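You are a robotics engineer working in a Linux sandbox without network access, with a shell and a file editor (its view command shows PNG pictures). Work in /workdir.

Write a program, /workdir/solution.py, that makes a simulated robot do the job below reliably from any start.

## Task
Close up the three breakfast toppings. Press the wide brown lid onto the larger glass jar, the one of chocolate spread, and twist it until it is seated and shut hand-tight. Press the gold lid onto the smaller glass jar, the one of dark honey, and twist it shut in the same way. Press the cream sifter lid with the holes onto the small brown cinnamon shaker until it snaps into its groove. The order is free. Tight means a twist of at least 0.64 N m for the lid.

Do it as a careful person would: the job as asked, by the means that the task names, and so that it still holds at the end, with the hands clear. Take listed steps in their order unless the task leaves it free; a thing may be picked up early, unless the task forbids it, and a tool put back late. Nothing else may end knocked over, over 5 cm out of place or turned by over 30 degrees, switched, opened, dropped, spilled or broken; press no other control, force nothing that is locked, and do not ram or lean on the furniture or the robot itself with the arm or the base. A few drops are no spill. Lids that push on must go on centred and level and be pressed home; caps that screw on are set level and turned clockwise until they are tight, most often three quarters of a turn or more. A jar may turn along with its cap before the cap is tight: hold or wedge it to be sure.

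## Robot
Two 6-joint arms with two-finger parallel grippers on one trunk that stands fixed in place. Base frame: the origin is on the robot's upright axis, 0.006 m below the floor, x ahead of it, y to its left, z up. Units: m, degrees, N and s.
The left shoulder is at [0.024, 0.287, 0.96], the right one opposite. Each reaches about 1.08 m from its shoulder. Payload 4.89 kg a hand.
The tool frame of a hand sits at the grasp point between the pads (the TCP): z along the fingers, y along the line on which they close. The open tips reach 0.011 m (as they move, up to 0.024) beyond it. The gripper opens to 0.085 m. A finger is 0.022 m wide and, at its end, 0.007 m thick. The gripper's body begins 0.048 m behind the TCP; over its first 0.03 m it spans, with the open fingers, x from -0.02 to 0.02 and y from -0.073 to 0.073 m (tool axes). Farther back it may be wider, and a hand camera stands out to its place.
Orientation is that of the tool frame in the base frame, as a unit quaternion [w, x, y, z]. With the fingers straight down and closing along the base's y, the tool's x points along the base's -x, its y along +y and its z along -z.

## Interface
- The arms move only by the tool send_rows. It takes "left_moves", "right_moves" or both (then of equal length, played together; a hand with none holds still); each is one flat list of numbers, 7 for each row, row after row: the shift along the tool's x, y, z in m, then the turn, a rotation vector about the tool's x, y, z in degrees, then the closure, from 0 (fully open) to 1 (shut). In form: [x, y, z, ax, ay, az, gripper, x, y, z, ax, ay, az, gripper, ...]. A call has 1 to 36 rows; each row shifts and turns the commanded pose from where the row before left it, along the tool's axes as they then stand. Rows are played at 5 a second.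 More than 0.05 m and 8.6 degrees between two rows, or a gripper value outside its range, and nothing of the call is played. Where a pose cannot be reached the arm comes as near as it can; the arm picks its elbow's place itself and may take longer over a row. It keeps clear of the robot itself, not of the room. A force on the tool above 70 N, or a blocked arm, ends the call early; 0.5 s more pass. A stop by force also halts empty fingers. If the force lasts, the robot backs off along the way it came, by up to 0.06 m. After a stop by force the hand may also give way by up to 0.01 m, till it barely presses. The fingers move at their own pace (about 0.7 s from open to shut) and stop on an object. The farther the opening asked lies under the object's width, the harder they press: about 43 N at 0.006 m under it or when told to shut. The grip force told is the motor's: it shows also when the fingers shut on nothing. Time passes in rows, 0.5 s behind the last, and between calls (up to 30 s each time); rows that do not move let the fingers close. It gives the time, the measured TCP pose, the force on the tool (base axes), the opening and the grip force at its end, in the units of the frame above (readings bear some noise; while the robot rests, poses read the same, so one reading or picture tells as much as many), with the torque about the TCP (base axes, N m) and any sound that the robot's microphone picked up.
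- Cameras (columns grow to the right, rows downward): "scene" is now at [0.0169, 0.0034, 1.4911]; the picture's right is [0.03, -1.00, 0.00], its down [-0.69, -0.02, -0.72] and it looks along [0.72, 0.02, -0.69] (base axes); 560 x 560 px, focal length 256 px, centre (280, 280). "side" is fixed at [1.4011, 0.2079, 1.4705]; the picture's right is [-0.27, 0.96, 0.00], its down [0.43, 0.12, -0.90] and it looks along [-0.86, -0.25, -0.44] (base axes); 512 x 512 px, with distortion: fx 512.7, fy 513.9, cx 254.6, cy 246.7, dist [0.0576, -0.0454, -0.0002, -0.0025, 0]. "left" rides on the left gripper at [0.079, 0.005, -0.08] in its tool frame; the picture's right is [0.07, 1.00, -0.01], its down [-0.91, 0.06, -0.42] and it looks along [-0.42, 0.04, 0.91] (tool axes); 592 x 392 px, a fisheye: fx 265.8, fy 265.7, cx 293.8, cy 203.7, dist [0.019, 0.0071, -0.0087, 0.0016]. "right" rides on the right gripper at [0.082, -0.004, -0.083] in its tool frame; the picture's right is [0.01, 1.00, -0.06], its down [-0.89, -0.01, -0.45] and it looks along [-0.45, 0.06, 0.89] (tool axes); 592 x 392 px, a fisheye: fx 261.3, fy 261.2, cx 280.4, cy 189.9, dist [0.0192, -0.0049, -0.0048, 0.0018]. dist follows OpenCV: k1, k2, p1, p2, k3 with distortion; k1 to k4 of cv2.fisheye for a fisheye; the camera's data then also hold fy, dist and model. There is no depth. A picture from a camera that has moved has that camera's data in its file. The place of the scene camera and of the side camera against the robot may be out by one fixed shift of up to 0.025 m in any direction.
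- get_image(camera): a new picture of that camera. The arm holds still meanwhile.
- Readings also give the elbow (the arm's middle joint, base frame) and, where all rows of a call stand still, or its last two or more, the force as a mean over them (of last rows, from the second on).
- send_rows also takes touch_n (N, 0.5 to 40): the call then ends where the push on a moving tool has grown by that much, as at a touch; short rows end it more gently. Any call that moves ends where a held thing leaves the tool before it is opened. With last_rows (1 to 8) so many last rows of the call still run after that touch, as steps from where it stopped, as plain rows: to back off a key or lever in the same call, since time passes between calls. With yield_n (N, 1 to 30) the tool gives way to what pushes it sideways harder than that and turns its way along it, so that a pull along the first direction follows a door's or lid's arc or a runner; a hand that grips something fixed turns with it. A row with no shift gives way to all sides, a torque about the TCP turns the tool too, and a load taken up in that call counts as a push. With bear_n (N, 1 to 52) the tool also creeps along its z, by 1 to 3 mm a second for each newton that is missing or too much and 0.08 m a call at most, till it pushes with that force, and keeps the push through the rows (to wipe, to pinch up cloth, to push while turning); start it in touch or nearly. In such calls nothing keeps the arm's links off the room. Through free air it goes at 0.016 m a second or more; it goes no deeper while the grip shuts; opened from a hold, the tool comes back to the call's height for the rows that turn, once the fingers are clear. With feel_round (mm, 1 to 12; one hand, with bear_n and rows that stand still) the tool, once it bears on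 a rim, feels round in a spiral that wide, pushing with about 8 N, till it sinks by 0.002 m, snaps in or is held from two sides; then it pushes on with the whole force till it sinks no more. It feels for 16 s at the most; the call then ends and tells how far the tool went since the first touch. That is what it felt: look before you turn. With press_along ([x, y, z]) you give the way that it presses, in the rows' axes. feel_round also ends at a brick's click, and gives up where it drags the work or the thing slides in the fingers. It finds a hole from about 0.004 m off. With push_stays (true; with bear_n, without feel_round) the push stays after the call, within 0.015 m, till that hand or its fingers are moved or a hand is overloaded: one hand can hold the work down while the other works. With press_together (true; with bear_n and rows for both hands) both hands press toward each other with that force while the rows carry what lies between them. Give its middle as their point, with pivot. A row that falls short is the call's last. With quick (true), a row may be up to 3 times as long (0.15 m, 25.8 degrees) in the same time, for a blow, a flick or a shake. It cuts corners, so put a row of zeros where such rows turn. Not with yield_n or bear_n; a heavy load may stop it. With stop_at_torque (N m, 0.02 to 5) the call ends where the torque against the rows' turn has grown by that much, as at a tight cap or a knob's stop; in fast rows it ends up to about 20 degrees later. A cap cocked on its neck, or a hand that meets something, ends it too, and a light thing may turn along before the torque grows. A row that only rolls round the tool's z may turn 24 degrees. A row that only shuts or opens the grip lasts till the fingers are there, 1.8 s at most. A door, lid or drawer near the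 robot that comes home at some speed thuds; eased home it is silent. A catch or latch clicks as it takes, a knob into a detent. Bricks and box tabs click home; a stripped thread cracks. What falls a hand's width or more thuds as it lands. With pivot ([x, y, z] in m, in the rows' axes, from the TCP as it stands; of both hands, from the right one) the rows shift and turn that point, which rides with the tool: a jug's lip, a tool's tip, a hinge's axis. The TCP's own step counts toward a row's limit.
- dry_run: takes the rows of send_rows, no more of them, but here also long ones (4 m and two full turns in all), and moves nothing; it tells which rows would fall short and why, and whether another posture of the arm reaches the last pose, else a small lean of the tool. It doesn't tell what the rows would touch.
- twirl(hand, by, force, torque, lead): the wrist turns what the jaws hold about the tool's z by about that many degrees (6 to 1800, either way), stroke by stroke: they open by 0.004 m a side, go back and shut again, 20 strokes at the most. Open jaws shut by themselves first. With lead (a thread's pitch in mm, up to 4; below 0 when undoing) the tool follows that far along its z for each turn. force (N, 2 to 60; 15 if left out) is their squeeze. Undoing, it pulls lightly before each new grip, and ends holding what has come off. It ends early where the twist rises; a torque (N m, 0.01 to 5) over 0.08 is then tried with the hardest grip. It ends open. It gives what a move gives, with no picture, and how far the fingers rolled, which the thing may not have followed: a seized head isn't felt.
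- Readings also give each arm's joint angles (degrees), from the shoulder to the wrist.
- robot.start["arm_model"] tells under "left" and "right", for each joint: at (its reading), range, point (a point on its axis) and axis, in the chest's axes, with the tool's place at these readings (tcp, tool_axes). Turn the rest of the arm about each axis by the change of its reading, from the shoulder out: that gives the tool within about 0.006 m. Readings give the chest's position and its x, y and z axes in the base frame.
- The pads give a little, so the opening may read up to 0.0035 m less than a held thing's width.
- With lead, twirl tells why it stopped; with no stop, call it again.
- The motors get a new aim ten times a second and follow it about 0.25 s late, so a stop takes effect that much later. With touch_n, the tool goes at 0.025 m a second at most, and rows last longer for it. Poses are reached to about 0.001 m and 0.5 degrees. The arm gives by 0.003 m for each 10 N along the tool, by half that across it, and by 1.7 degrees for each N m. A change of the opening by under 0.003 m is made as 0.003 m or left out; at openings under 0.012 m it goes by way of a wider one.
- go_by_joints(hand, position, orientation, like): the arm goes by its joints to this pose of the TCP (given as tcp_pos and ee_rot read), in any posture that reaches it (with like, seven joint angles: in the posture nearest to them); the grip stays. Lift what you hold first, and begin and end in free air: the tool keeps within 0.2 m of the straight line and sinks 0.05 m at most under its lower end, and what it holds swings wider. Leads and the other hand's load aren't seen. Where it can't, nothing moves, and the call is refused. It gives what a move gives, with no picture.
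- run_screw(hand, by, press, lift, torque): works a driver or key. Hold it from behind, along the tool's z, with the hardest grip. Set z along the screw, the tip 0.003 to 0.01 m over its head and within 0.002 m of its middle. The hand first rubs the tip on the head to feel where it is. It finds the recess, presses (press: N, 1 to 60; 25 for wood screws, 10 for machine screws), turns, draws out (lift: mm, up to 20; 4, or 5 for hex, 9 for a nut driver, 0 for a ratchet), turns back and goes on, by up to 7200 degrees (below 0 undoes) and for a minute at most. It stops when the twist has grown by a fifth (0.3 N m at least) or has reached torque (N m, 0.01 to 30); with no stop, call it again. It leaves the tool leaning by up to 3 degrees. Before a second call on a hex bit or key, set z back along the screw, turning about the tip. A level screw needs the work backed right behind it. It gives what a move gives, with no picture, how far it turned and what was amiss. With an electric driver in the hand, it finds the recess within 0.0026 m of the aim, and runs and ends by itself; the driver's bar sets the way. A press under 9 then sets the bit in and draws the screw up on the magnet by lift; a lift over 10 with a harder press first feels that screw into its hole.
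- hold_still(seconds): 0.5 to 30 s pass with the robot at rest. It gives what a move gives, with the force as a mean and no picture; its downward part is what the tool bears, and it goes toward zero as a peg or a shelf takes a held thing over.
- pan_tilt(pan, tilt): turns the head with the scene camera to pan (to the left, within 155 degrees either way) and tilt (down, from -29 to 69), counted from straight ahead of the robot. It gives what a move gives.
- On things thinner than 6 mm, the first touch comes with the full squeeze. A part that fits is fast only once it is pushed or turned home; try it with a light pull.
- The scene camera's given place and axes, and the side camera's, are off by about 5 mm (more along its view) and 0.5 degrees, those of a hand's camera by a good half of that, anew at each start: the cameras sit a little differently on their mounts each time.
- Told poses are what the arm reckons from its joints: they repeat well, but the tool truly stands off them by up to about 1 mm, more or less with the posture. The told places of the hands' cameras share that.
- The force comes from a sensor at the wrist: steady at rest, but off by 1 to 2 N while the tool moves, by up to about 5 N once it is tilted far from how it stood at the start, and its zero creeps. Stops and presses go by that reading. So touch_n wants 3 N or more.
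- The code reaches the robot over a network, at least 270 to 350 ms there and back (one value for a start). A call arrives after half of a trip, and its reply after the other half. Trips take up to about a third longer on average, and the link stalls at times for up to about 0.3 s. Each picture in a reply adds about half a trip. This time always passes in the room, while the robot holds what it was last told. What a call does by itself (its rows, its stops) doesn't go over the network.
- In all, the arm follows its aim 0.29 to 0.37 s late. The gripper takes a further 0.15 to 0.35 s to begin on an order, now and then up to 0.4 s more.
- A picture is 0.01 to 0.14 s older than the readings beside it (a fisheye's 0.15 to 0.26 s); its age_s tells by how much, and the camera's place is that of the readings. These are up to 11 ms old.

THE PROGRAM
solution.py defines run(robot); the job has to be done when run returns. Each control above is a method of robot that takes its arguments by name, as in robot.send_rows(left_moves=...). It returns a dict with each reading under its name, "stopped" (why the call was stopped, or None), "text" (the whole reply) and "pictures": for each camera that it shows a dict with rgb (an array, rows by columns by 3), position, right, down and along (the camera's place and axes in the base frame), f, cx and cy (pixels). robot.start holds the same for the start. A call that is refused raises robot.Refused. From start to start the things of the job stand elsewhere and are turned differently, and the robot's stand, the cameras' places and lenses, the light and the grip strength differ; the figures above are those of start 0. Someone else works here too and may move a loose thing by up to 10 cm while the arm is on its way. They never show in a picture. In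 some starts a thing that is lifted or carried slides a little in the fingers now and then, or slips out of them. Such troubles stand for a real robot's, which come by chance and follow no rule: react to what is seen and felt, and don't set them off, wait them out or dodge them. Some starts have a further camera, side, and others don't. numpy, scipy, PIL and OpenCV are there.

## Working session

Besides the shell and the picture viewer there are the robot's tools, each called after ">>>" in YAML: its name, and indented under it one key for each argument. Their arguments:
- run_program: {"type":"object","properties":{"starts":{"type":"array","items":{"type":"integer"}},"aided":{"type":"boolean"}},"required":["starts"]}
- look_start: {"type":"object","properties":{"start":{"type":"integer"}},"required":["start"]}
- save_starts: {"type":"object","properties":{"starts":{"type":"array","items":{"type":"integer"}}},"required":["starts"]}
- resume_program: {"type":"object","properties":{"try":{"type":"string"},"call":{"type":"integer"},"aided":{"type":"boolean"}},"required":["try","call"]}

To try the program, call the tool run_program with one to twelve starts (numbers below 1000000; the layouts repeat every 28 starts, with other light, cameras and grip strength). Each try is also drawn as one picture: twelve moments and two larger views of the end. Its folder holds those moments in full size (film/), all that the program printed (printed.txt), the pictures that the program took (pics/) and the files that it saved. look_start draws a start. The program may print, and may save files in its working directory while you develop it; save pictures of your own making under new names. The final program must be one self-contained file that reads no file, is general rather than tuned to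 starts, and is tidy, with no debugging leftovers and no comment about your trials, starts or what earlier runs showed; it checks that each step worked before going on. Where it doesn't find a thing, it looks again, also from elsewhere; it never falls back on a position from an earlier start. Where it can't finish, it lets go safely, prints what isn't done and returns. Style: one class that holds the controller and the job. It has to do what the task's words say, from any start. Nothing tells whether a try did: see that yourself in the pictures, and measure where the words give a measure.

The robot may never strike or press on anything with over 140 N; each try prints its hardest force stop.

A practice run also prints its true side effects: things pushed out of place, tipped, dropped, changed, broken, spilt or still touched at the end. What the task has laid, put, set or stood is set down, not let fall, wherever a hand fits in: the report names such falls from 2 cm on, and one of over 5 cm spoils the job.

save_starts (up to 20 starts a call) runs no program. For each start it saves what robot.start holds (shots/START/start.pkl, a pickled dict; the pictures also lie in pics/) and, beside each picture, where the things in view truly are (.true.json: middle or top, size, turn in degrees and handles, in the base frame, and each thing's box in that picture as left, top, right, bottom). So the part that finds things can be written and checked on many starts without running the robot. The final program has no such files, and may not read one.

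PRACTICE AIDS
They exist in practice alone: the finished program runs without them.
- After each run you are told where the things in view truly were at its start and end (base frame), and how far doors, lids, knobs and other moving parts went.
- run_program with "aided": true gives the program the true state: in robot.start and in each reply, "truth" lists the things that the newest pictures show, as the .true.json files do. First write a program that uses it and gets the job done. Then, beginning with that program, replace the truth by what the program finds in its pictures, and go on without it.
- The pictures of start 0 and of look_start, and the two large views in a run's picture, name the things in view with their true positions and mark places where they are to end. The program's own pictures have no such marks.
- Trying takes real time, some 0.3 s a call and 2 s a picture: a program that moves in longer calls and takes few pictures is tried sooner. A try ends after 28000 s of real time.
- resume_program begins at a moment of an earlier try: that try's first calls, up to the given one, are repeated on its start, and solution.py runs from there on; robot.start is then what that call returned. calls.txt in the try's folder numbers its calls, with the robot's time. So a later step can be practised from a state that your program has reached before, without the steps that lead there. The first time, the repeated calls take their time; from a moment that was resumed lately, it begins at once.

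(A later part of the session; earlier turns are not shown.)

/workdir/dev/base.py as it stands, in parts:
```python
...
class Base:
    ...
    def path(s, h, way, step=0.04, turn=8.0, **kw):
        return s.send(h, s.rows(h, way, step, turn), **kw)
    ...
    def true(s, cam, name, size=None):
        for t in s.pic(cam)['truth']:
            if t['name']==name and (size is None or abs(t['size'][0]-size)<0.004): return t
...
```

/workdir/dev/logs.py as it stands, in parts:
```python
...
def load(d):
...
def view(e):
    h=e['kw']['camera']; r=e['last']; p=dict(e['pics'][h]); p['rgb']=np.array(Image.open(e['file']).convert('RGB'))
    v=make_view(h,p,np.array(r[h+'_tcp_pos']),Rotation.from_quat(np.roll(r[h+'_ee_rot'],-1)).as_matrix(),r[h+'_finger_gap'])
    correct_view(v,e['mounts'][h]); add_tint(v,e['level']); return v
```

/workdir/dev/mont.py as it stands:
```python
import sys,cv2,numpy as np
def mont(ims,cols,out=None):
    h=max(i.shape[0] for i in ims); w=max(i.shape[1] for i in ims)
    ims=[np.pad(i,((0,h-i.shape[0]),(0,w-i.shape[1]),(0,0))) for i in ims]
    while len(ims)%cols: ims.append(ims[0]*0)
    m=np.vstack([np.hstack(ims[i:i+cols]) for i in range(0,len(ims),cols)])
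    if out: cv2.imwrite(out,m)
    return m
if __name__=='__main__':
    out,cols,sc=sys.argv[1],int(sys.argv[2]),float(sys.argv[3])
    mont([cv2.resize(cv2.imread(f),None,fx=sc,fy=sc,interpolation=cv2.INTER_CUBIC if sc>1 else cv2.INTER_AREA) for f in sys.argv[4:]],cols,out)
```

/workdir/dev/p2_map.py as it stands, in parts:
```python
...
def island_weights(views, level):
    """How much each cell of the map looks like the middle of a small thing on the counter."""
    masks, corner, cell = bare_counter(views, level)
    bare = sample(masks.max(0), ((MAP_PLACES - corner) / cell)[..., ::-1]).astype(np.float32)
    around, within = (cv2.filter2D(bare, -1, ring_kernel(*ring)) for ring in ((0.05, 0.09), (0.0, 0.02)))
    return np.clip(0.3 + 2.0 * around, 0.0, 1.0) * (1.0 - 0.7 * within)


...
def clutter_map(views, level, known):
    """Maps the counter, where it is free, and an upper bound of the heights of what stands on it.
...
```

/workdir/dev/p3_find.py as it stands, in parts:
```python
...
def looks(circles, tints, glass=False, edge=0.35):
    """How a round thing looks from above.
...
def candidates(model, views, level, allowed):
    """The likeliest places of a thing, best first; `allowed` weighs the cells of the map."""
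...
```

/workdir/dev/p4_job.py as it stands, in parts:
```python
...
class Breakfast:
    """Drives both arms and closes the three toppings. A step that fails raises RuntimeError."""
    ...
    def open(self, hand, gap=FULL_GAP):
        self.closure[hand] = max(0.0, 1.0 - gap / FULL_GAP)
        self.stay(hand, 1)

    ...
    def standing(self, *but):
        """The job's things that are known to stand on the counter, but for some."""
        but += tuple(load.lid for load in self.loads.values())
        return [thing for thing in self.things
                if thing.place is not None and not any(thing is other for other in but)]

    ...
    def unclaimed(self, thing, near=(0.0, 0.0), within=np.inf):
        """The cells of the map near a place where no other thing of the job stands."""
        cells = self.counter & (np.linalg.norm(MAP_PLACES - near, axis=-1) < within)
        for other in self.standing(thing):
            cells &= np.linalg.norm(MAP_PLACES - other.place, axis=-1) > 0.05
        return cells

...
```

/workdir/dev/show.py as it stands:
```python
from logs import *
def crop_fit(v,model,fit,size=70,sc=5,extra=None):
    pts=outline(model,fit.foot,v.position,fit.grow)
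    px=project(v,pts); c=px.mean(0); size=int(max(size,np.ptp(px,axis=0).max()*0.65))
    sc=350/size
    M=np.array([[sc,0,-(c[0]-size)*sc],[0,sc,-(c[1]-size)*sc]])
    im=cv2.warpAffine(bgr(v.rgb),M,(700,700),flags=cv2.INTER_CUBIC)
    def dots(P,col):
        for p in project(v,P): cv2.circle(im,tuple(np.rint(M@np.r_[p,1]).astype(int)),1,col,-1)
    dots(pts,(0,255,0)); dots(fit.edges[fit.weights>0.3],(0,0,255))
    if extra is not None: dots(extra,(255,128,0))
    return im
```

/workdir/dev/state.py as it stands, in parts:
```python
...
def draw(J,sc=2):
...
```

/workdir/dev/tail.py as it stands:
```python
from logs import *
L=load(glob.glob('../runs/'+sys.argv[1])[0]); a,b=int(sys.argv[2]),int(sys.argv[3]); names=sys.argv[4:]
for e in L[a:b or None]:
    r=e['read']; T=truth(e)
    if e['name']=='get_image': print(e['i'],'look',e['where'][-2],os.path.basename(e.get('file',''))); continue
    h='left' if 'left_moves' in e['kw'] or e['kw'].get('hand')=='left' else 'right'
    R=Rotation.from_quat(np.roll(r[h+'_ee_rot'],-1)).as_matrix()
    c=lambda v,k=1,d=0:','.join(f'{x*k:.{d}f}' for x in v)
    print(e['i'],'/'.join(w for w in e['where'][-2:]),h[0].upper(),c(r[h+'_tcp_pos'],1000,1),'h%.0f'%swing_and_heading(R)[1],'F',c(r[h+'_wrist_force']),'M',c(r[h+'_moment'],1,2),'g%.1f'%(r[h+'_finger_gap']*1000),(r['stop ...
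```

>>> run_program:
  starts: [20,21,22,23,24,25,26,27]

```text
start 20: the program ran to its end; ended at 596 s after 270 calls; force stops 0; side effects: none; picture: runs/022_start20/film.png
truly, at the start (base frame, m): cinnamon shaker middle [0.469, 0.302, 0.938], turned 7.0 degrees; choc spread jar middle [0.755, -0.063, 0.97], turned 115.0 degrees; honey jar middle [0.773, 0.07, 0.963], turned -25.0 degrees; sifter lid middle [0.519, 0.377, 0.923], turned 5.0 degrees; glass measuring jug middle [0.44, 0.478, 0.962], turned 9.0 degrees; breakfast bowl middle [0.468, 0.129, 0.949], turned 0.0 degrees; eggshell middle [0.589, 0.422, 0.928], turned -8.0 degrees; half-cup measure middle [0.623, 0.335, 0.931], turned -138.0 degrees; eggshell middle [0.602, 0.479, 0.936], turned 6.0 degrees; small plastic cup middle [0.701, 0.273, 0.933], turned 48.0 degrees; lid middle [0.551, -0.128, 0.925], turned 5.0 degrees; canister lid middle [0.634, 0.604, 1.05], turned 29.0 degrees; quarter-cup measure middle [0.653, 0.169, 0.927], turned 116.0 degrees; blue-rimmed ramekin middle [0.754, 0.405, 0.946], turned 28.0 degrees; spoon middle [0.591, 0.003, 0.923], turned 26.0 degrees; oats canister middle [0.634, 0.604, 0.974], turned 29.0 degrees
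truly, at the end (base frame, m): cinnamon shaker middle [0.469, 0.3, 0.938], turned 6.0 degrees; choc spread jar middle [0.754, -0.065, 0.97], turned 119.0 degrees; honey jar middle [0.773, 0.071, 0.963], turned -26.0 degrees; sifter lid middle [0.469, 0.3, 0.965], turned 6.0 degrees; canister lid middle [0.634, 0.604, 1.05], turned 29.0 degrees; glass measuring jug middle [0.44, 0.478, 0.962], turned 9.0 degrees; eggshell middle [0.589, 0.422, 0.928], turned -8.0 degrees; eggshell middle [0.602, 0.479, 0.936], turned 6.0 degrees; half-cup measure middle [0.623, 0.335, 0.932], turned -138.0 degrees; kitchen scale middle [0.646, -0.666, 0.924], turned -83.0 degrees; kitchen scale tare button middle [0.568, -0.731, 0.934], slid to -0.0 (shut 0.0, open 0.002); oats canister middle [0.634, 0.604, 0.974], turned 29.0 degrees; small plastic cup middle [0.701, 0.273, 0.933], turned 48.0 degrees; blue-rimmed ramekin middle [0.754, 0.405, 0.946], turned 28.0 degrees; breakfast bowl middle [0.468, 0.129, 0.949], turned 0.0 degrees; quarter-cup measure middle [0.653, 0.169, 0.927], turned 116.0 degrees
truly, parts that move: kitchen scale tare button slides from 0 (shut) to 2 (open) mm: -0 at the start, -0 to -0 on the way, -0 at the end; pantry cupboard drawer slides from 0 (shut) to 445 (open) mm: 0 at the start, 0 to 0 on the way, 0 at the end; top utensil unit drawer slides from 0 (shut) to 445 (open) mm: 0 at the start, 0 to 0 on the way, 0 at the end
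|picked sif 60 0.69 |d 0.2 tt|f 25.0 |end 5.4 |picked bro 170 0.58 |d 13.5 |pressed 14.0 |269:1.12 |carry hon 46 |picked gol 50 0.78 |d 7.7 |pressed 7.7 |274:1.10 |carry hon 46

start 21: the program ran to its end; ended at 673 s after 310 calls; force stops 0; side effects: none; picture: runs/022_start21/film.png
truly, at the start (base frame, m): cinnamon shaker middle [0.528, 0.153, 0.932], turned 67.0 degrees; choc spread jar middle [0.78, -0.185, 0.964], turned -9.0 degrees; honey jar middle [0.894, -0.052, 0.957], turned -88.0 degrees; breakfast bowl middle [0.586, -0.012, 0.943], turned -21.0 degrees; sifter lid middle [0.538, 0.248, 0.917], turned -6.0 degrees; lid middle [0.587, -0.325, 0.919], turned -3.0 degrees; spoon middle [0.597, -0.149, 0.917], turned 24.0 degrees
truly, at the end (base frame, m): cinnamon shaker middle [0.528, 0.153, 0.932], turned 67.0 degrees; choc spread jar middle [0.78, -0.189, 0.964], turned -9.0 degrees; honey jar middle [0.894, -0.055, 0.957], turned -89.0 degrees; glass measuring jug middle [0.588, 0.44, 0.956], turned 25.0 degrees; eggshell middle [0.716, 0.357, 0.931], turned -6.0 degrees; half-cup measure middle [0.663, 0.222, 0.925], turned -132.0 degrees; sifter lid middle [0.528, 0.153, 0.959], turned -6.0 degrees; canister lid middle [0.853, 0.441, 1.044], turned -14.0 degrees; kitchen scale middle [0.537, -0.775, 0.918], turned -94.0 degrees; eggshell middle [0.756, 0.348, 0.922], turned -47.0 degrees; apple middle [0.842, -0.549, 0.941], turned 61.0 degrees; oats canister middle [0.853, 0.441, 0.968], turned -14.0 degrees; kitchen scale tare button middle [0.447, -0.823, 0.928], slid to -0.0 (shut 0.0, open 0.002); lid middle [0.78, -0.189, 1.013], turned 86.0 degrees; spoon middle [0.597, -0.149, 0.917], turned 24.0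 degrees; blue-rimmed ramekin middle [0.853, 0.22, 0.94], turned -3.0 degrees
truly, parts that move: kitchen scale tare button slides from 0 (shut) to 2 (open) mm: -0 at the start, -0 to -0 on the way, -0 at the end; pantry cupboard drawer slides from 0 (shut) to 445 (open) mm: 0 at the start, 0 to 0 on the way, 0 at the end; top utensil unit drawer slides from 0 (shut) to 445 (open) mm: 0 at the start, 0 to 0 on the way, 0 at the end
|picked sif 60 0.82 |d 3.3 |f 25.0 |f 40.0 |f 52.0 |end 4.2 |picked bro -70 0.62 |d 0.3 t|pressed 13.9 |256:0.27 |270:0.95 |carry cho 13 |carry hon 21 |picked gol -70 0.78 |d 7.6 |pressed 7.6 |272:1.14 |carry hon 20 |carry cho 13

start 22: the program ran to its end; ended at 728 s after 321 calls; force stops 0; side effects: none; picture: runs/022_start22/film.png
truly, at the start (base frame, m): cinnamon shaker middle [0.51, 0.224, 0.933], turned -113.0 degrees; choc spread jar middle [0.77, -0.12, 0.965], turned -96.0 degrees; honey jar middle [0.795, 0.066, 0.958], turned -84.0 degrees; lid middle [0.505, -0.198, 0.92], turned -1.0 degrees; spoon middle [0.537, -0.098, 0.918], turned 15.0 degrees; lid middle [0.652, -0.269, 0.917], turned 1.0 degrees; breakfast bowl middle [0.538, 0.037, 0.944], turned 8.0 degrees; quarter-cup measure middle [0.653, 0.121, 0.922], turned 141.0 degrees
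truly, at the end (base frame, m): cinnamon shaker middle [0.51, 0.224, 0.933], turned -113.0 degrees; choc spread jar middle [0.77, -0.118, 0.965], turned -98.0 degrees; honey jar middle [0.795, 0.066, 0.958], turned -82.0 degrees; glass measuring jug middle [0.498, 0.436, 0.957], turned -42.0 degrees; canister lid middle [0.728, 0.549, 1.045], turned -15.0 degrees; eggshell middle [0.673, 0.396, 0.932], turned -5.0 degrees; sifter lid middle [0.51, 0.224, 0.96], turned -3.0 degrees; eggshell middle [0.648, 0.363, 0.923], turned -3.0 degrees; kitchen scale middle [0.509, -0.739, 0.919], turned -93.0 degrees; half-cup measure middle [0.669, 0.257, 0.927], turned -137.0 degrees; oats canister middle [0.728, 0.549, 0.969], turned -15.0 degrees; apple middle [0.82, -0.572, 0.942], turned 17.0 degrees; kitchen scale tare button middle [0.42, -0.788, 0.929], slid to -0.0 (shut 0.0, open 0.002); small plastic cup middle [0.719, 0.167, 0.928], turned 11.0 degrees; blue-rimmed ramekin middle [0.839, 0.285, 0.941], turned -4.0 degrees; pot holder middle [0.766, -0.752, 0.913], its own corners [[0.855, -0.865, 0.914], [0.888, -0.68, 0.913], [0.683, -0.644, 0.914], [0.65, -0.828, 0.914]], 100% lying open
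truly, parts that move: kitchen scale tare button slides from 0 (shut) to 2 (open) mm: -0 at the start, -0 to -0 on the way, -0 at the end; pantry cupboard drawer slides from 0 (shut) to 445 (open) mm: 0 at the start, 0 to 0 on the way, 0 at the end; top utensil unit drawer slides from 0 (shut) to 445 (open) mm: 0 at the start, 0 to 0 on the way, 0 at the end
Setback: the hand met something beside the sifter lid.
|picked sif 40 0.9 |d 3.4 |f 25.0 |f 40.0 |f 52.0 |end 5.1 |carry cho 8 |picked bro 120 0.6 |d 13.0 |pressed 12.8 |272:1.07 |carry cho 16 |carry hon 27 |picked gol -70 0.77 |d 7.6 |pressed 7.6 |271:1.29 |carry hon 27 |carry cho 18

start 23: the program ran to its end; ended at 262 s after 130 calls; force stops 0; side effects: none; picture: runs/022_start23/film.png
truly, at the start (base frame, m): cinnamon shaker middle [0.537, 0.225, 0.94], turned -56.0 degrees; choc spread jar middle [0.797, -0.117, 0.972], turned 85.0 degrees; honey jar middle [0.946, 0.183, 0.965], turned -19.0 degrees; sifter lid middle [0.533, 0.374, 0.925], turned 4.0 degrees; eggshell middle [0.624, 0.4, 0.93], turned 43.0 degrees; breakfast bowl middle [0.553, 0.094, 0.951], turned 33.0 degrees; glass measuring jug middle [0.565, 0.489, 0.964], turned 54.0 degrees; half-cup measure middle [0.673, 0.299, 0.933], turned -155.0 degrees; lid middle [0.661, -0.222, 0.927], turned 5.0 degrees; eggshell middle [0.683, 0.442, 0.938], turned 3.0 degrees; spoon middle [0.672, -0.032, 0.925], turned 43.0 degrees; canister lid middle [0.718, 0.556, 1.052], turned -36.0 degrees; quarter-cup measure middle [0.718, 0.141, 0.929], turned 129.0 degrees; small plastic cup middle [0.779, 0.238, 0.935], turned -3.0 degrees; lid middle [0.755, -0.231, 0.924], turned 5.0 degrees; oats canister middle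 [0.718, 0.556, 0.976], turned -36.0 degrees
truly, at the end (base frame, m): cinnamon shaker middle [0.537, 0.225, 0.94], turned -56.0 degrees; choc spread jar middle [0.797, -0.117, 0.972], turned 85.0 degrees; honey jar middle [0.946, 0.183, 0.965], turned -19.0 degrees; glass measuring jug middle [0.565, 0.489, 0.964], turned 54.0 degrees; canister lid middle [0.718, 0.556, 1.052], turned -36.0 degrees; sifter lid middle [0.533, 0.374, 0.925], turned 4.0 degrees; eggshell middle [0.624, 0.4, 0.93], turned 43.0 degrees; eggshell middle [0.683, 0.442, 0.938], turned 3.0 degrees; half-cup measure middle [0.673, 0.299, 0.933], turned -155.0 degrees; oats canister middle [0.718, 0.556, 0.976], turned -36.0 degrees; kitchen scale middle [0.686, -0.704, 0.926], turned -85.0 degrees; kitchen scale tare button middle [0.605, -0.766, 0.936], slid to -0.0 (shut 0.0, open 0.002); lid middle [0.661, -0.222, 0.927], turned 5.0 degrees; small plastic cup middle [0.779, 0.238, 0.935], turned -3.0 degrees; breakfast bowl middle [0.553, 0.094, 0.951], turned 33.0 degrees; blue-rimmed ramekin middle [0.86, 0.362, 0.948], turned 59.0 degrees
truly, parts that move: kitchen scale tare button slides from 0 (shut) to 2 (open) mm: -0 at the start, -0 to -0 on the way, -0 at the end; pantry cupboard drawer slides from 0 (shut) to 445 (open) mm: 0 at the start, 0 to 0 on the way, 0 at the end
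Setback: the honey jar is not to be seen.
Setback: the honey jar is not to be seen.
Not done: the cinnamon shaker is not shut.
Not done: the chocolate-spread jar is not shut.
Not done: the honey jar is not shut.

start 24: the program ran to its end; ended at 233 s after 120 calls; force stops 0; side effects: none; picture: runs/022_start24/film.png
truly, at the start (base frame, m): cinnamon shaker middle [0.507, 0.218, 0.937], turned 18.0 degrees; choc spread jar middle [0.791, -0.104, 0.969], turned -19.0 degrees; honey jar middle [0.92, 0.169, 0.962], turned 63.0 degrees; breakfast bowl middle [0.552, 0.084, 0.948], turned 7.0 degrees; quarter-cup measure middle [0.636, 0.192, 0.926], turned 177.0 degrees; half-cup measure middle [0.622, 0.302, 0.93], turned -151.0 degrees; sifter lid middle [0.476, 0.365, 0.922], turned 3.0 degrees; eggshell middle [0.606, 0.405, 0.927], turned 26.0 degrees; small plastic cup middle [0.733, 0.256, 0.932], turned 22.0 degrees; glass measuring jug middle [0.473, 0.487, 0.961], turned 63.0 degrees; lid middle [0.676, -0.147, 0.924], turned 9.0 degrees; spoon middle [0.639, -0.049, 0.922], turned 53.0 degrees; blue-rimmed ramekin middle [0.767, 0.382, 0.945], turned 66.0 degrees; eggshell middle [0.645, 0.514, 0.935], turned -41.0 degrees; lid middle [0.741, -0.216, 0.921], turned 10.0 degrees
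truly, at the end (base frame, m): cinnamon shaker middle [0.507, 0.218, 0.937], turned 18.0 degrees; choc spread jar middle [0.791, -0.104, 0.969], turned -19.0 degrees; honey jar middle [0.92, 0.169, 0.962], turned 63.0 degrees; glass measuring jug middle [0.473, 0.487, 0.961], turned 63.0 degrees; eggshell middle [0.606, 0.405, 0.927], turned 26.0 degrees; sifter lid middle [0.476, 0.365, 0.922], turned 3.0 degrees; half-cup measure middle [0.622, 0.302, 0.93], turned -151.0 degrees; eggshell middle [0.645, 0.514, 0.935], turned -41.0 degrees; canister lid middle [0.758, 0.571, 1.049], turned 11.0 degrees; kitchen scale middle [0.678, -0.693, 0.923], turned -84.0 degrees; kitchen scale tare button middle [0.598, -0.757, 0.933], slid to -0.0 (shut 0.0, open 0.002); blue-rimmed ramekin middle [0.767, 0.382, 0.945], turned 66.0 degrees; small plastic cup middle [0.733, 0.256, 0.932], turned 22.0 degrees; quarter-cup measure middle [0.636, 0.192, 0.926], turned 177.0 degrees; oats canister middle [0.758, 0.571, 0.973], turned 11.0 degrees; breakfast bowl middle [0.552, 0.084, 0.948], turned 7.0 degrees
truly, parts that move: kitchen scale tare button slides from 0 (shut) to 2 (open) mm: -0 at the start, -0 to -0 on the way, -0 at the end; pantry cupboard drawer slides from 0 (shut) to 445 (open) mm: 0 at the start, 0 to 0 on the way, 0 at the end
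Setback: the honey jar is not to be seen.
Setback: the honey jar is not to be seen.
Not done: the cinnamon shaker is not shut.
Not done: the chocolate-spread jar is not shut.
Not done: the honey jar is not shut.

start 25: the program ran to its end; ended at 801 s after 364 calls; force stops 0; side effects: none; picture: runs/022_start25/film.png
truly, at the start (base frame, m): cinnamon shaker middle [0.498, 0.149, 0.938], turned -61.0 degrees; choc spread jar middle [0.71, -0.111, 0.969], turned 18.0 degrees; honey jar middle [0.826, -0.034, 0.962], turned -105.0 degrees; lid middle [0.541, -0.318, 0.924], turned -4.0 degrees; spoon middle [0.525, -0.132, 0.922], turned 21.0 degrees; breakfast bowl middle [0.488, 0.002, 0.948], turned 40.0 degrees; sifter lid middle [0.487, 0.268, 0.922], turned 0.0 degrees
truly, at the end (base frame, m): cinnamon shaker middle [0.497, 0.148, 0.938], turned -61.0 degrees; choc spread jar middle [0.711, -0.116, 0.969], turned 11.0 degrees; honey jar middle [0.827, -0.04, 0.962], turned -109.0 degrees; glass measuring jug middle [0.56, 0.432, 0.962], turned -13.0 degrees; canister lid middle [0.706, 0.53, 1.049], turned -41.0 degrees; eggshell middle [0.657, 0.356, 0.936], turned -2.0 degrees; eggshell middle [0.654, 0.304, 0.927], turned 58.0 degrees; oats canister middle [0.706, 0.53, 0.973], turned -41.0 degrees; half-cup measure middle [0.621, 0.207, 0.931], turned -167.0 degrees; sifter lid middle [0.497, 0.148, 0.964], turned 0.0 degrees; kitchen scale middle [0.54, -0.784, 0.923], turned -91.0 degrees; apple middle [0.844, -0.606, 0.946], turned 19.0 degrees; kitchen scale tare button middle [0.453, -0.838, 0.933], slid to -0.0 (shut 0.0, open 0.002); blue-rimmed ramekin middle [0.796, 0.184, 0.945], turned 51.0 degrees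; small plastic cup middle [0.715, 0.117, 0.933], turned 50.0 degrees; spoon middle [0.525, -0.132, 0.922], turned 21.0 degrees
truly, parts that move: kitchen scale tare button slides from 0 (shut) to 2 (open) mm: -0 at the start, -0 to -0 on the way, -0 at the end; top utensil unit drawer slides from 0 (shut) to 445 (open) mm: 0 at the start, 0 to 0 on the way, 0 at the end; pantry cupboard drawer slides from 0 (shut) to 445 (open) mm: 0 at the start, 0 to 0 on the way, 0 at the end
|picked sif 120 0.73 |d 0.3 ttt|f 25.0 |end 3.3 |carry cho 9 |picked bro -70 0.65 Setback: the right hand fell short: stopped in row 6 (right hand): the held thing left the tool; the commanded pose is now the measured one.
|picked bro -70 0.66 |d 13.7 |pressed 13.8 |268:0.29 |272:1.14 |carry cho 11 |carry hon 17 |picked gol -70 0.79 |d 0.0 tt|pressed 7.6 |272:1.18 |carry hon 17 |carry cho 18

start 26: the program ran to its end; ended at 598 s after 263 calls; force stops 0; side effects: none; picture: runs/022_start26/film.png
truly, at the start (base frame, m): cinnamon shaker middle [0.458, 0.267, 0.927], turned -136.0 degrees; choc spread jar middle [0.676, -0.055, 0.959], turned 6.0 degrees; honey jar middle [0.771, -0.01, 0.952], turned 84.0 degrees; lid middle [0.598, -0.196, 0.914], turned 3.0 degrees; half-cup measure middle [0.602, 0.329, 0.92], turned -140.0 degrees; eggshell middle [0.548, 0.424, 0.917], turned 32.0 degrees; eggshell middle [0.597, 0.481, 0.925], turned 2.0 degrees; small plastic cup middle [0.684, 0.266, 0.922], turned -21.0 degrees; sifter lid middle [0.446, 0.392, 0.911], turned 4.0 degrees; glass measuring jug middle [0.428, 0.524, 0.951], turned -1.0 degrees; blue-rimmed ramekin middle [0.784, 0.345, 0.935], turned 2.0 degrees; quarter-cup measure middle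 [0.631, 0.187, 0.915], turned 102.0 degrees; canister lid middle [0.635, 0.671, 1.038], turned 25.0 degrees; lid middle [0.762, -0.154, 0.911], turned -1.0 degrees; spoon middle [0.525, 0.037, 0.912], turned 58.0 degrees; breakfast bowl middle [0.445, 0.136, 0.938], turned 47.0 degrees
truly, at the end (base frame, m): cinnamon shaker middle [0.458, 0.267, 0.927], turned -136.0 degrees; choc spread jar middle [0.675, -0.058, 0.959], turned 1.0 degrees; honey jar middle [0.772, -0.012, 0.952], turned 84.0 degrees; kitchen scale middle [0.578, -0.665, 0.913], turned -86.0 degrees; eggshell middle [0.548, 0.424, 0.917], turned 32.0 degrees; half-cup measure middle [0.602, 0.329, 0.92], turned -140.0 degrees; sifter lid middle [0.458, 0.267, 0.954], turned 4.0 degrees; eggshell middle [0.597, 0.481, 0.925], turned 2.0 degrees; glass measuring jug middle [0.428, 0.524, 0.951], turned -1.0 degrees; kitchen scale tare button middle [0.495, -0.726, 0.923], slid to -0.0 (shut 0.0, open 0.002); canister lid middle [0.635, 0.671, 1.038], turned 25.0 degrees; small plastic cup middle [0.684, 0.266, 0.922], turned -21.0 degrees; blue-rimmed ramekin middle [0.784, 0.345, 0.935], turned 2.0 degrees; apple middle [0.834, -0.479, 0.936], turned 73.0 degrees; quarter-cup measure middle [0.631, 0.187, 0.915], turned 102.0 degrees; oats canister middle [0.635, 0.671, 0.963], turned 25.0 degrees
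truly, parts that move: kitchen scale tare button slides from 0 (shut) to 2 (open) mm: -0 at the start, -0 to -0 on the way, -0 at the end; pantry cupboard drawer slides from 0 (shut) to 445 (open) mm: 0 at the start, 0 to 0 on the way, 0 at the end; top utensil unit drawer slides from 0 (shut) to 445 (open) mm: 0 at the start, 0 to 0 on the way, 0 at the end
|picked sif 120 0.9 |d 0.1 t|f 25.0 |f 40.0 |end 3.7 |picked bro 170 0.68 |d 13.6 |pressed 13.5 |275:1.25 |carry hon 30 |picked gol 120 0.77 |d 7.4 |pressed 7.4 |269:0.96 |carry hon 29

start 27: the program ran to its end; ended at 644 s after 297 calls; force stops 0; side effects: none; picture: runs/022_start27/film.png
truly, at the start (base frame, m): cinnamon shaker middle [0.531, 0.202, 0.934], turned -2.0 degrees; choc spread jar middle [0.724, -0.126, 0.966], turned 86.0 degrees; honey jar middle [0.886, 0.014, 0.959], turned -133.0 degrees; breakfast bowl middle [0.525, -0.018, 0.944], turned 32.0 degrees; sifter lid middle [0.565, 0.307, 0.918], turned -8.0 degrees; half-cup measure middle [0.683, 0.223, 0.927], turned -171.0 degrees; quarter-cup measure middle [0.707, 0.048, 0.922], turned 103.0 degrees; spoon middle [0.584, -0.122, 0.919], turned 36.0 degrees; glass measuring jug middle [0.635, 0.44, 0.958], turned 40.0 degrees; small plastic cup middle [0.773, 0.094, 0.929], turned 19.0 degrees
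truly, at the end (base frame, m): cinnamon shaker middle [0.531, 0.202, 0.934], turned -2.0 degrees; choc spread jar middle [0.722, -0.13, 0.966], turned 82.0 degrees; honey jar middle [0.89, 0.01, 0.959], turned -128.0 degrees; glass measuring jug middle [0.635, 0.44, 0.958], turned 40.0 degrees; canister lid middle [0.783, 0.478, 1.045], turned 49.0 degrees; sifter lid middle [0.531, 0.202, 0.96], turned -8.0 degrees; eggshell middle [0.713, 0.359, 0.931], turned -5.0 degrees; eggshell middle [0.733, 0.324, 0.924], turned 8.0 degrees; oats canister middle [0.783, 0.478, 0.97], turned 49.0 degrees; kitchen scale middle [0.547, -0.775, 0.92], turned -94.0 degrees; half-cup measure middle [0.683, 0.223, 0.927], turned -171.0 degrees; kitchen scale tare button middle [0.457, -0.824, 0.93], slid to -0.0 (shut 0.0, open 0.002); apple middle [0.858, -0.61, 0.942], turned 16.0 degrees; lid middle [0.722, -0.13, 1.014], turned 81.0 degrees
truly, parts that move: kitchen scale tare button slides from 0 (shut) to 2 (open) mm: -0 at the start, -0 to -0 on the way, -0 at the end; top utensil unit drawer slides from 0 (shut) to 445 (open) mm: 0 at the start, 0 to 0 on the way, 0 at the end; pantry cupboard drawer slides from 0 (shut) to 445 (open) mm: 0 at the start, 0 to 0 on the way, 0 at the end
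|picked sif 70 0.8 |d 3.5 |f 25.0 |end 4.1 |carry cho 12 |picked bro 130 0.48 |d 13.5 |pressed 13.6 |272:1.28 |carry hon 29 |picked gol -20 0.79 |d 7.8 |pressed 7.6 |272:1.22 |carry hon 29 |carry cho 12
```

View /workdir/runs/022_start23/film.png

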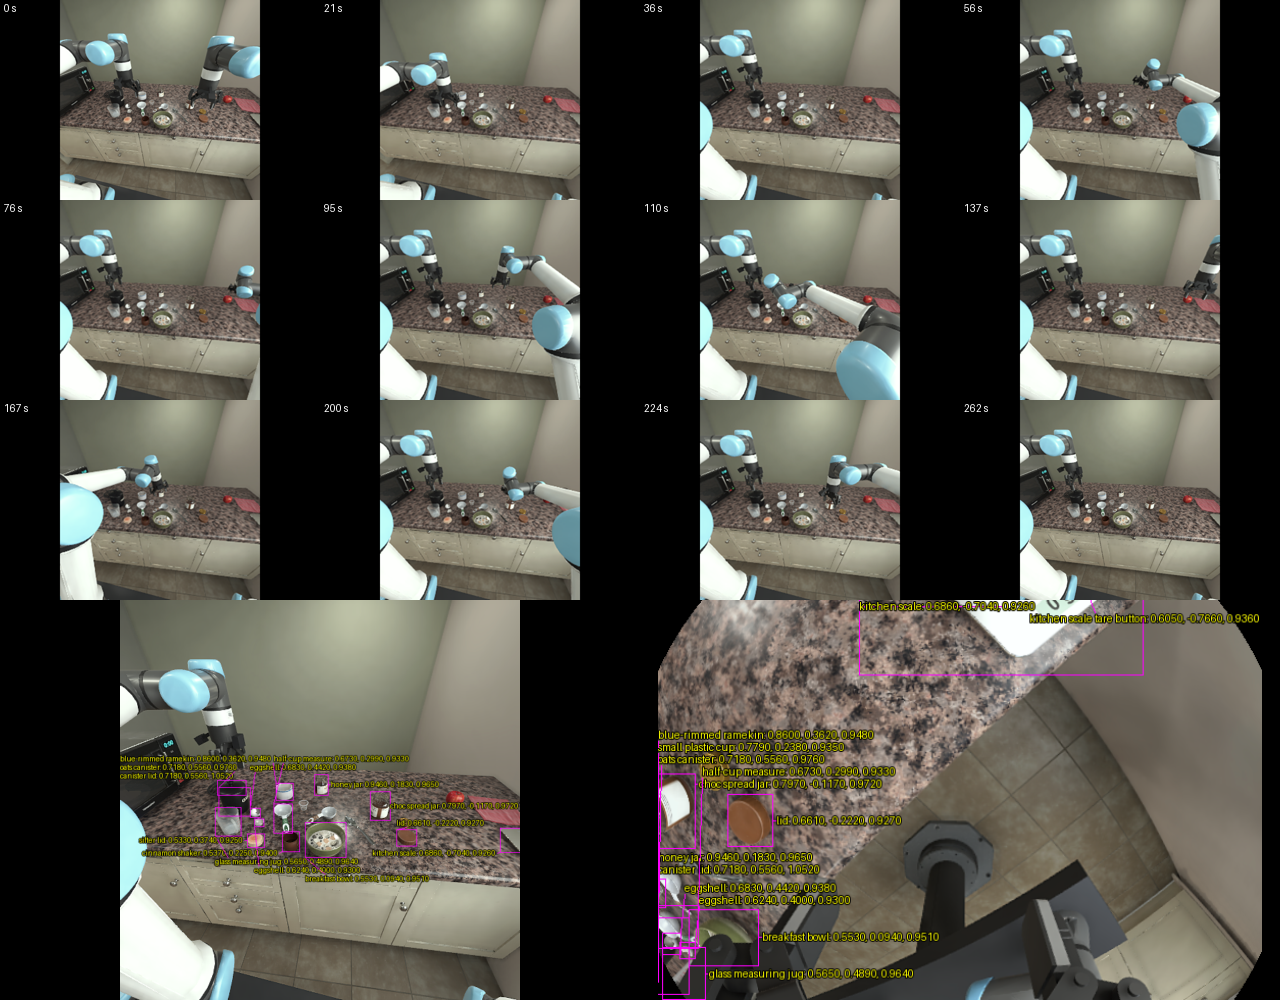

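```bash
cd /workdir/dev
python - <<'E'
from logs import *
L=load('../runs/022_start22')
i=[e['i'] for e in L if 'pick_lid' in e['where']][0]; print(i)
os.system(f'python tail.py 022_start22 {i} {i+8}')
L=load('../runs/022_start25')
i=[e['i'] for e in L if 'left the tool' in (e['read'].get('stopped') or '')][0]; print(i)
os.system(f'python tail.py 022_start25 {i-3} {i+6}')
E
ls ../shots | tr '\n' ' '; cat t20.py | head -40
```

```text
44 travel/move L 569.8,324.3,1071.0 h40 F 0,0,0 M 0.00,0.02,-0.01 g79.1   
45 look look 059_left.png
46 pick_lid/feel L 570.0,325.7,971.4 h40 F 0,0,0 M -0.06,0.00,-0.01 g79.1 stopped in row 23 (left hand):  
47 open/stay R 518.2,-499.0,1150.3 h60 F 0,0,0 M -0.02,0.03,-0.01 g85.3   
48 open/stay L 570.2,325.8,971.8 h40 F -0,-0,0 M 0.01,-0.08,0.00 g85.3   
49 travel/move R 519.4,-499.9,1150.1 h60 F 0,0,0 M -0.02,0.07,-0.01 g85.3   
50 rise/move L 568.8,324.6,1070.0 h40 F 0,-0,-0 M -0.02,0.04,0.00 g85.3   
51 travel/move L 549.7,399.9,1210.4 h-0 F -0,0,0 M -0.05,-0.05,-0.03 g85.3   
104 pick_lid/feel R 540.8,-317.1,932.9 h-70 F -0,2,-0 M -0.20,-0.06,0.00 g85.3   
105 shut/stay R 540.7,-317.2,933.2 h-70 F -0,1,0 M -0.16,-0.03,0.01 g73.5   
106 look look 134_right.png
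107 set_lid_on/move R 540.5,-317.1,1035.5 h-70 F -0,0,-2 M -0.05,-0.12,0.00 g33.3 stopped in row 6 (right hand):  
108 put_down/feel R 541.0,-317.1,963.2 h-70 F -0,1,-0 M -0.06,-0.07,0.01 g0.0   
109 put_down/feel R 540.6,-316.9,957.4 h-70 F 0,2,1 M -0.21,0.03,0.01 g0.0 stopped in row 5 (right hand):  
110 open/stay R 540.6,-316.9,957.2 h-70 F 0,0,-1 M -0.02,0.06,0.01 g85.3   
111 rise/move R 540.5,-316.7,1073.8 h-70 F 0,1,-1 M -0.10,0.02,-0.01 g85.3   
112 open/stay L 550.4,399.4,1212.9 h-175 F 1,0,1 M 0.00,0.16,-0.02 g84.8   
44
107
0 1 10 11 12 13 14 15 16 17 18 19 2 3 4 5 6 7 8 9 from state import *
import time
ims=[]
for d in sorted(sum((glob.glob('../runs/'+a) for a in sys.argv[1:]),[])):
    J=job_of(d); im=draw(J); out=[]; t=time.time()
    def lidplan(h,v):
        fr,ht=J.plan_lid(h,v); out.append('h%.0f%s'%(swing_and_heading(fr)[1],'^'*(ht==.16))); cv2.polylines(im,[np.array([pix(p) for p in (v.lid.place,J.camera_over(h,v.place,0,fr),v.place)])],False,(255,255,255),1); v.lid.place=None
    def do(j,p,col):
        out.append(None if p is None else round(float(p.cost),2))
        if p and len(p.way)>1:
            cv2.polylines(im,[np.array([pix(k) for k in p.way])],False,col,1); j.home=j.place if j.home is None else j.home; j.place=p.way[-1]
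    lidplan('left',J.shaker); sideways(J)
    for jar,other,col in zip(J.jars,J.jars[::-1],((0,255,0),(0,255,255))):
        p=J.plan_work(jar)
        if not p: out.append('park'); do(other,J.plan_parking(other,jar),(0,0,255)); p=J.plan_work(jar)
        do(jar,p,col)
        if p: lidplan('right',jar)
    for jar in J.jars[::-1]:
        if jar.home is not None:
            m=np.linalg.norm(J.spots_round(jar)[...,:2]-jar.home,axis=-1); out.append('back'); do(jar,J.plan_carry(jar,np.where(m<.035,10*m,np.inf)),(255,200,0))
    print(d[-11:],*out,'%.0fs'%(time.time()-t)); cv2.putText(im,d[-7:],(5,15),0,.5,(255,255,255)); ims.append(im)
mont(ims,3,'/tmp/a.png')
```

```bash
cd /workdir/dev; python tail.py 022_start22 56 68; python - <<'E'
from logs import *
L=load('../runs/022_start22'); print(L[46]['read']['stopped'])
G=[e for e in L[44:70] if e['name']=='get_image' and 'pick_lid' in e['where']]
mont([cv2.imread(e['file']) for e in G[:4]],2,'/tmp/a.png')
E
cat state.py; python - <<'E'
import json,glob
for s in range(20):
    T={}
    for f in glob.glob(f'/workdir/shots/{s}/pics/*.true.json')+glob.glob(f'/workdir/shots/{s}/*.true.json'):
        d=json.load(open(f)); d=d if isinstance(d,list) else d.get('things')
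        for t in d: T[t['name']]=t.get('centre') or t.get('middle')
    print(s,T.get('choc spread jar',[0])[:2],T.get('honey jar',[0])[:2],end=' | ')
E
```

```text
56 look look 073_left.png
57 travel/move L 601.3,393.8,1070.2 h70 F 0,0,-0 M -0.05,0.03,0.00 g85.3   
58 look look 075_left.png
59 travel/move L 569.6,324.8,1070.2 h40 F 0,-0,-0 M 0.01,0.07,0.00 g79.1   
60 look look 078_left.png
61 pick_lid/feel L 570.0,325.2,959.0 h40 F -0,-0,0 M 0.01,-0.02,0.02 g79.1   
62 look look 080_left.png
63 pick_lid/feel L 569.0,324.1,927.9 h40 F -0,0,0 M 0.00,0.00,0.01 g79.1   
64 shut/stay L 569.0,324.1,928.2 h40 F -0,0,1 M -0.02,-0.01,0.03 g67.5   
65 look look 084_left.png
66 set_lid_on/move L 570.7,268.6,986.7 h40 F 0,0,-0 M -0.03,0.06,0.00 g67.5   
67 look look 086_left.png
stopped in row 23 (left hand): the force on the tool changed by as much as was asked; the commanded pose now lies on the row's line, as far along as the tool got
from show import *
KEY=dict(zip(('sifter lid','brown lid','gold lid','cinnamon shaker','chocolate-spread jar','honey jar'),('sifter','brown','gold','shaker','choc','honey')))
def job_of(d,fresh=False):
    L=load(d); J=Breakfast(SimpleNamespace(start=L[0]['read'])); G=[e for e in L if e['name']=='get_image']
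    S=[e for e in G if 'survey' in e['where']]; after=[e for e in G if 'survey' not in e['where']][0]
    J.level,J.mounts=after['level'],after['mounts']
    for t in J.things: t.place=after['places'][t.name]
    if fresh or not os.path.exists(d+'/map.pkl'):
        for e in S: e['level'],e['mounts']=J.level,J.mounts
        V=[view(e) for e in S]
        pickle.dump((clutter_map(V,J.level,[(t.place,t.radius) for t in J.standing()]),{v.camera:v.tool.T@(v.position-v.tcp) for v in V}),open(d+'/map.pkl','wb'))
    (J.counter,J.free,J.heights),J.eyes=pickle.load(open(d+'/map.pkl','rb')); J.clutter=distance_field(J.heights)
    J.T={}
    for e in L[:S[-1]['i']]: J.T.update(truth(e))
    return J
def sideways(J): J.left_is_sideways,J.middle_heading['left']=True,135.
def pix(p,sc=2): return (int((0.65-p[1])/MAP_CELL*sc),int((1.1-p[0])/MAP_CELL*sc))
def draw(J,sc=2):
    im=np.zeros(J.free.shape+(3,),'u1'); im[J.free]=(90,90,90); h=J.heights
    im[h>0]=cv2.applyColorMap((h/0.16*255).astype('u1'),cv2.COLORMAP_JET)[h>0]
    im=cv2.resize(im[::-1,::-1],None,fx=sc,fy=sc,interpolation=cv2.INTER_NEAREST)
    for t in J.standing(): cv2.circle(im,pix(t.place,sc),int(t.radius/MAP_CELL*sc),(255,255,255),1)
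    for n,t in J.T.items():
        if n not in KEY.values() and 'size' in t and max(t['size'])<.2: cv2.circle(im,pix(t['centre'],sc),int(min(t['size'][:2])/2/MAP_CELL*sc),(255,0,255),1)
    return im
0 [0.908, -0.032] [0.774, 0.035] | 1 [0.705, -0.267] [0.815, -0.19] | 2 [0.742, -0.114] [0.851, -0.046] | 3 [0.445, -0.241] [0.673, -0.241] | 4 [0.699, -0.225] [0.844, -0.043] | 5 [0.735, -0.177] [0.879, -0.248] | 6 [0.883, -0.107] [0.887, 0.072] | 7 [0.706, -0.104] [0.783, 0.161] | 8 [0.8, -0.035] [0.755, 0.085] | 9 [0.825, -0.147] [0.933, -0.069] | 10 [0.79, -0.075] [0.889, 0.041] | 11 [0.853, 0.052] [0.801, -0.054] | 12 [0.858, -0.112] [0.867, 0.12] | 13 [0.843, -0.101] [0.886, 0.12] | 14 [0.756, -0.182] [0.853, 0.013] | 15 [0.8, -0.137] [0.912, 0.013] | 16 [0.687, -0.23] [0.812, -0.128] | 17 [0.76, 0.028] [0.883, -0.079] | 18 [0.824, -0.179] [0.732, -0.316] | 19 [0.682, -0.129] [0.797, -0.196] | 
```

View /tmp/a.png

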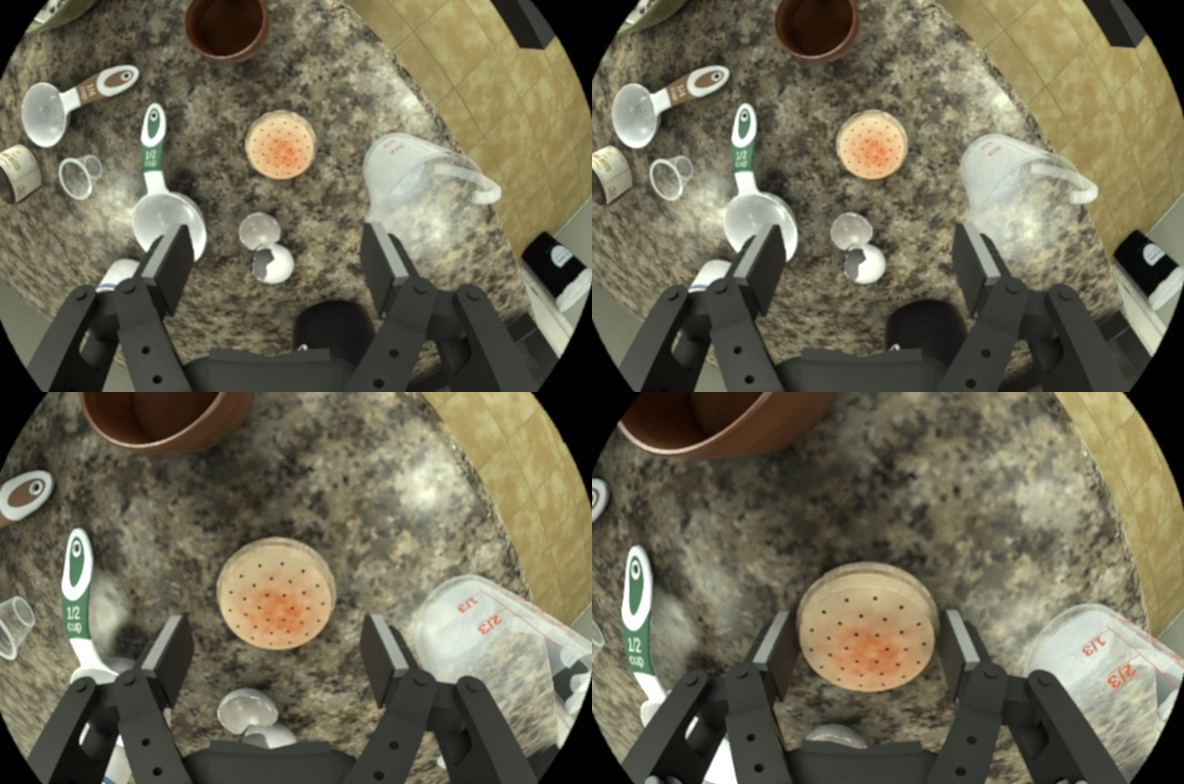

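```bash
cd /workdir/dev; cat > /tmp/t.py <<'E'
import sys; sys.path.insert(0,'/workdir/dev')
from state import *
ims=[]
for d in ('../runs/022_start23','../runs/022_start24','../runs/022_start22'):
    L=load(d); J=Breakfast(SimpleNamespace(start=L[0]['read'])); G=[e for e in L if e['name']=='get_image']
    S=G[3:14]; after=G[14]; J.level,J.mounts=after['level'],after['mounts']
    for e in S: e['level'],e['mounts']=J.level,J.mounts
    V=[view(e) for e in S]; w=island_weights(V,J.level)
    for t in J.things:
        c=candidates(t.looks,V,J.level,J.unclaimed(t)*w); t.place=c[0] if c else None
        if t.looks.glass: print(d[-7:],t.name,np.round(c,3).tolist())
    J.counter,J.free,J.heights=clutter_map(V,J.level,[(t.place,t.radius) for t in J.standing()]); J.T={}
    ims.append(draw(J))
mont(ims,3,'/tmp/a.png')
print(L[0]['read']['arm_model']['left']['range'])
E
python /tmp/t.py
```

```text
start23 chocolate-spread jar [[0.8, -0.115], [0.745, 0.355], [0.945, 0.18]]
start23 honey jar [[0.945, 0.19], [0.585, 0.195], [0.885, -0.51]]
start24 chocolate-spread jar [[0.795, -0.105], [0.75, 0.455], [0.585, 0.19]]
start24 honey jar [[0.91, 0.17], [0.67, 0.54], [0.77, 0.465]]
start22 chocolate-spread jar [[0.77, -0.12], [0.805, 0.065], [0.62, 0.135]]
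start22 honey jar [[0.8, 0.065], [0.685, 0.355], [0.67, 0.495]]
[[-170.0, 170.0], [-95.0, 112.0], [0.0, 0.0], [2.0, 164.0], [-66.0, 273.0], [-170.0, 170.0], [-175.0, 175.0]]
```

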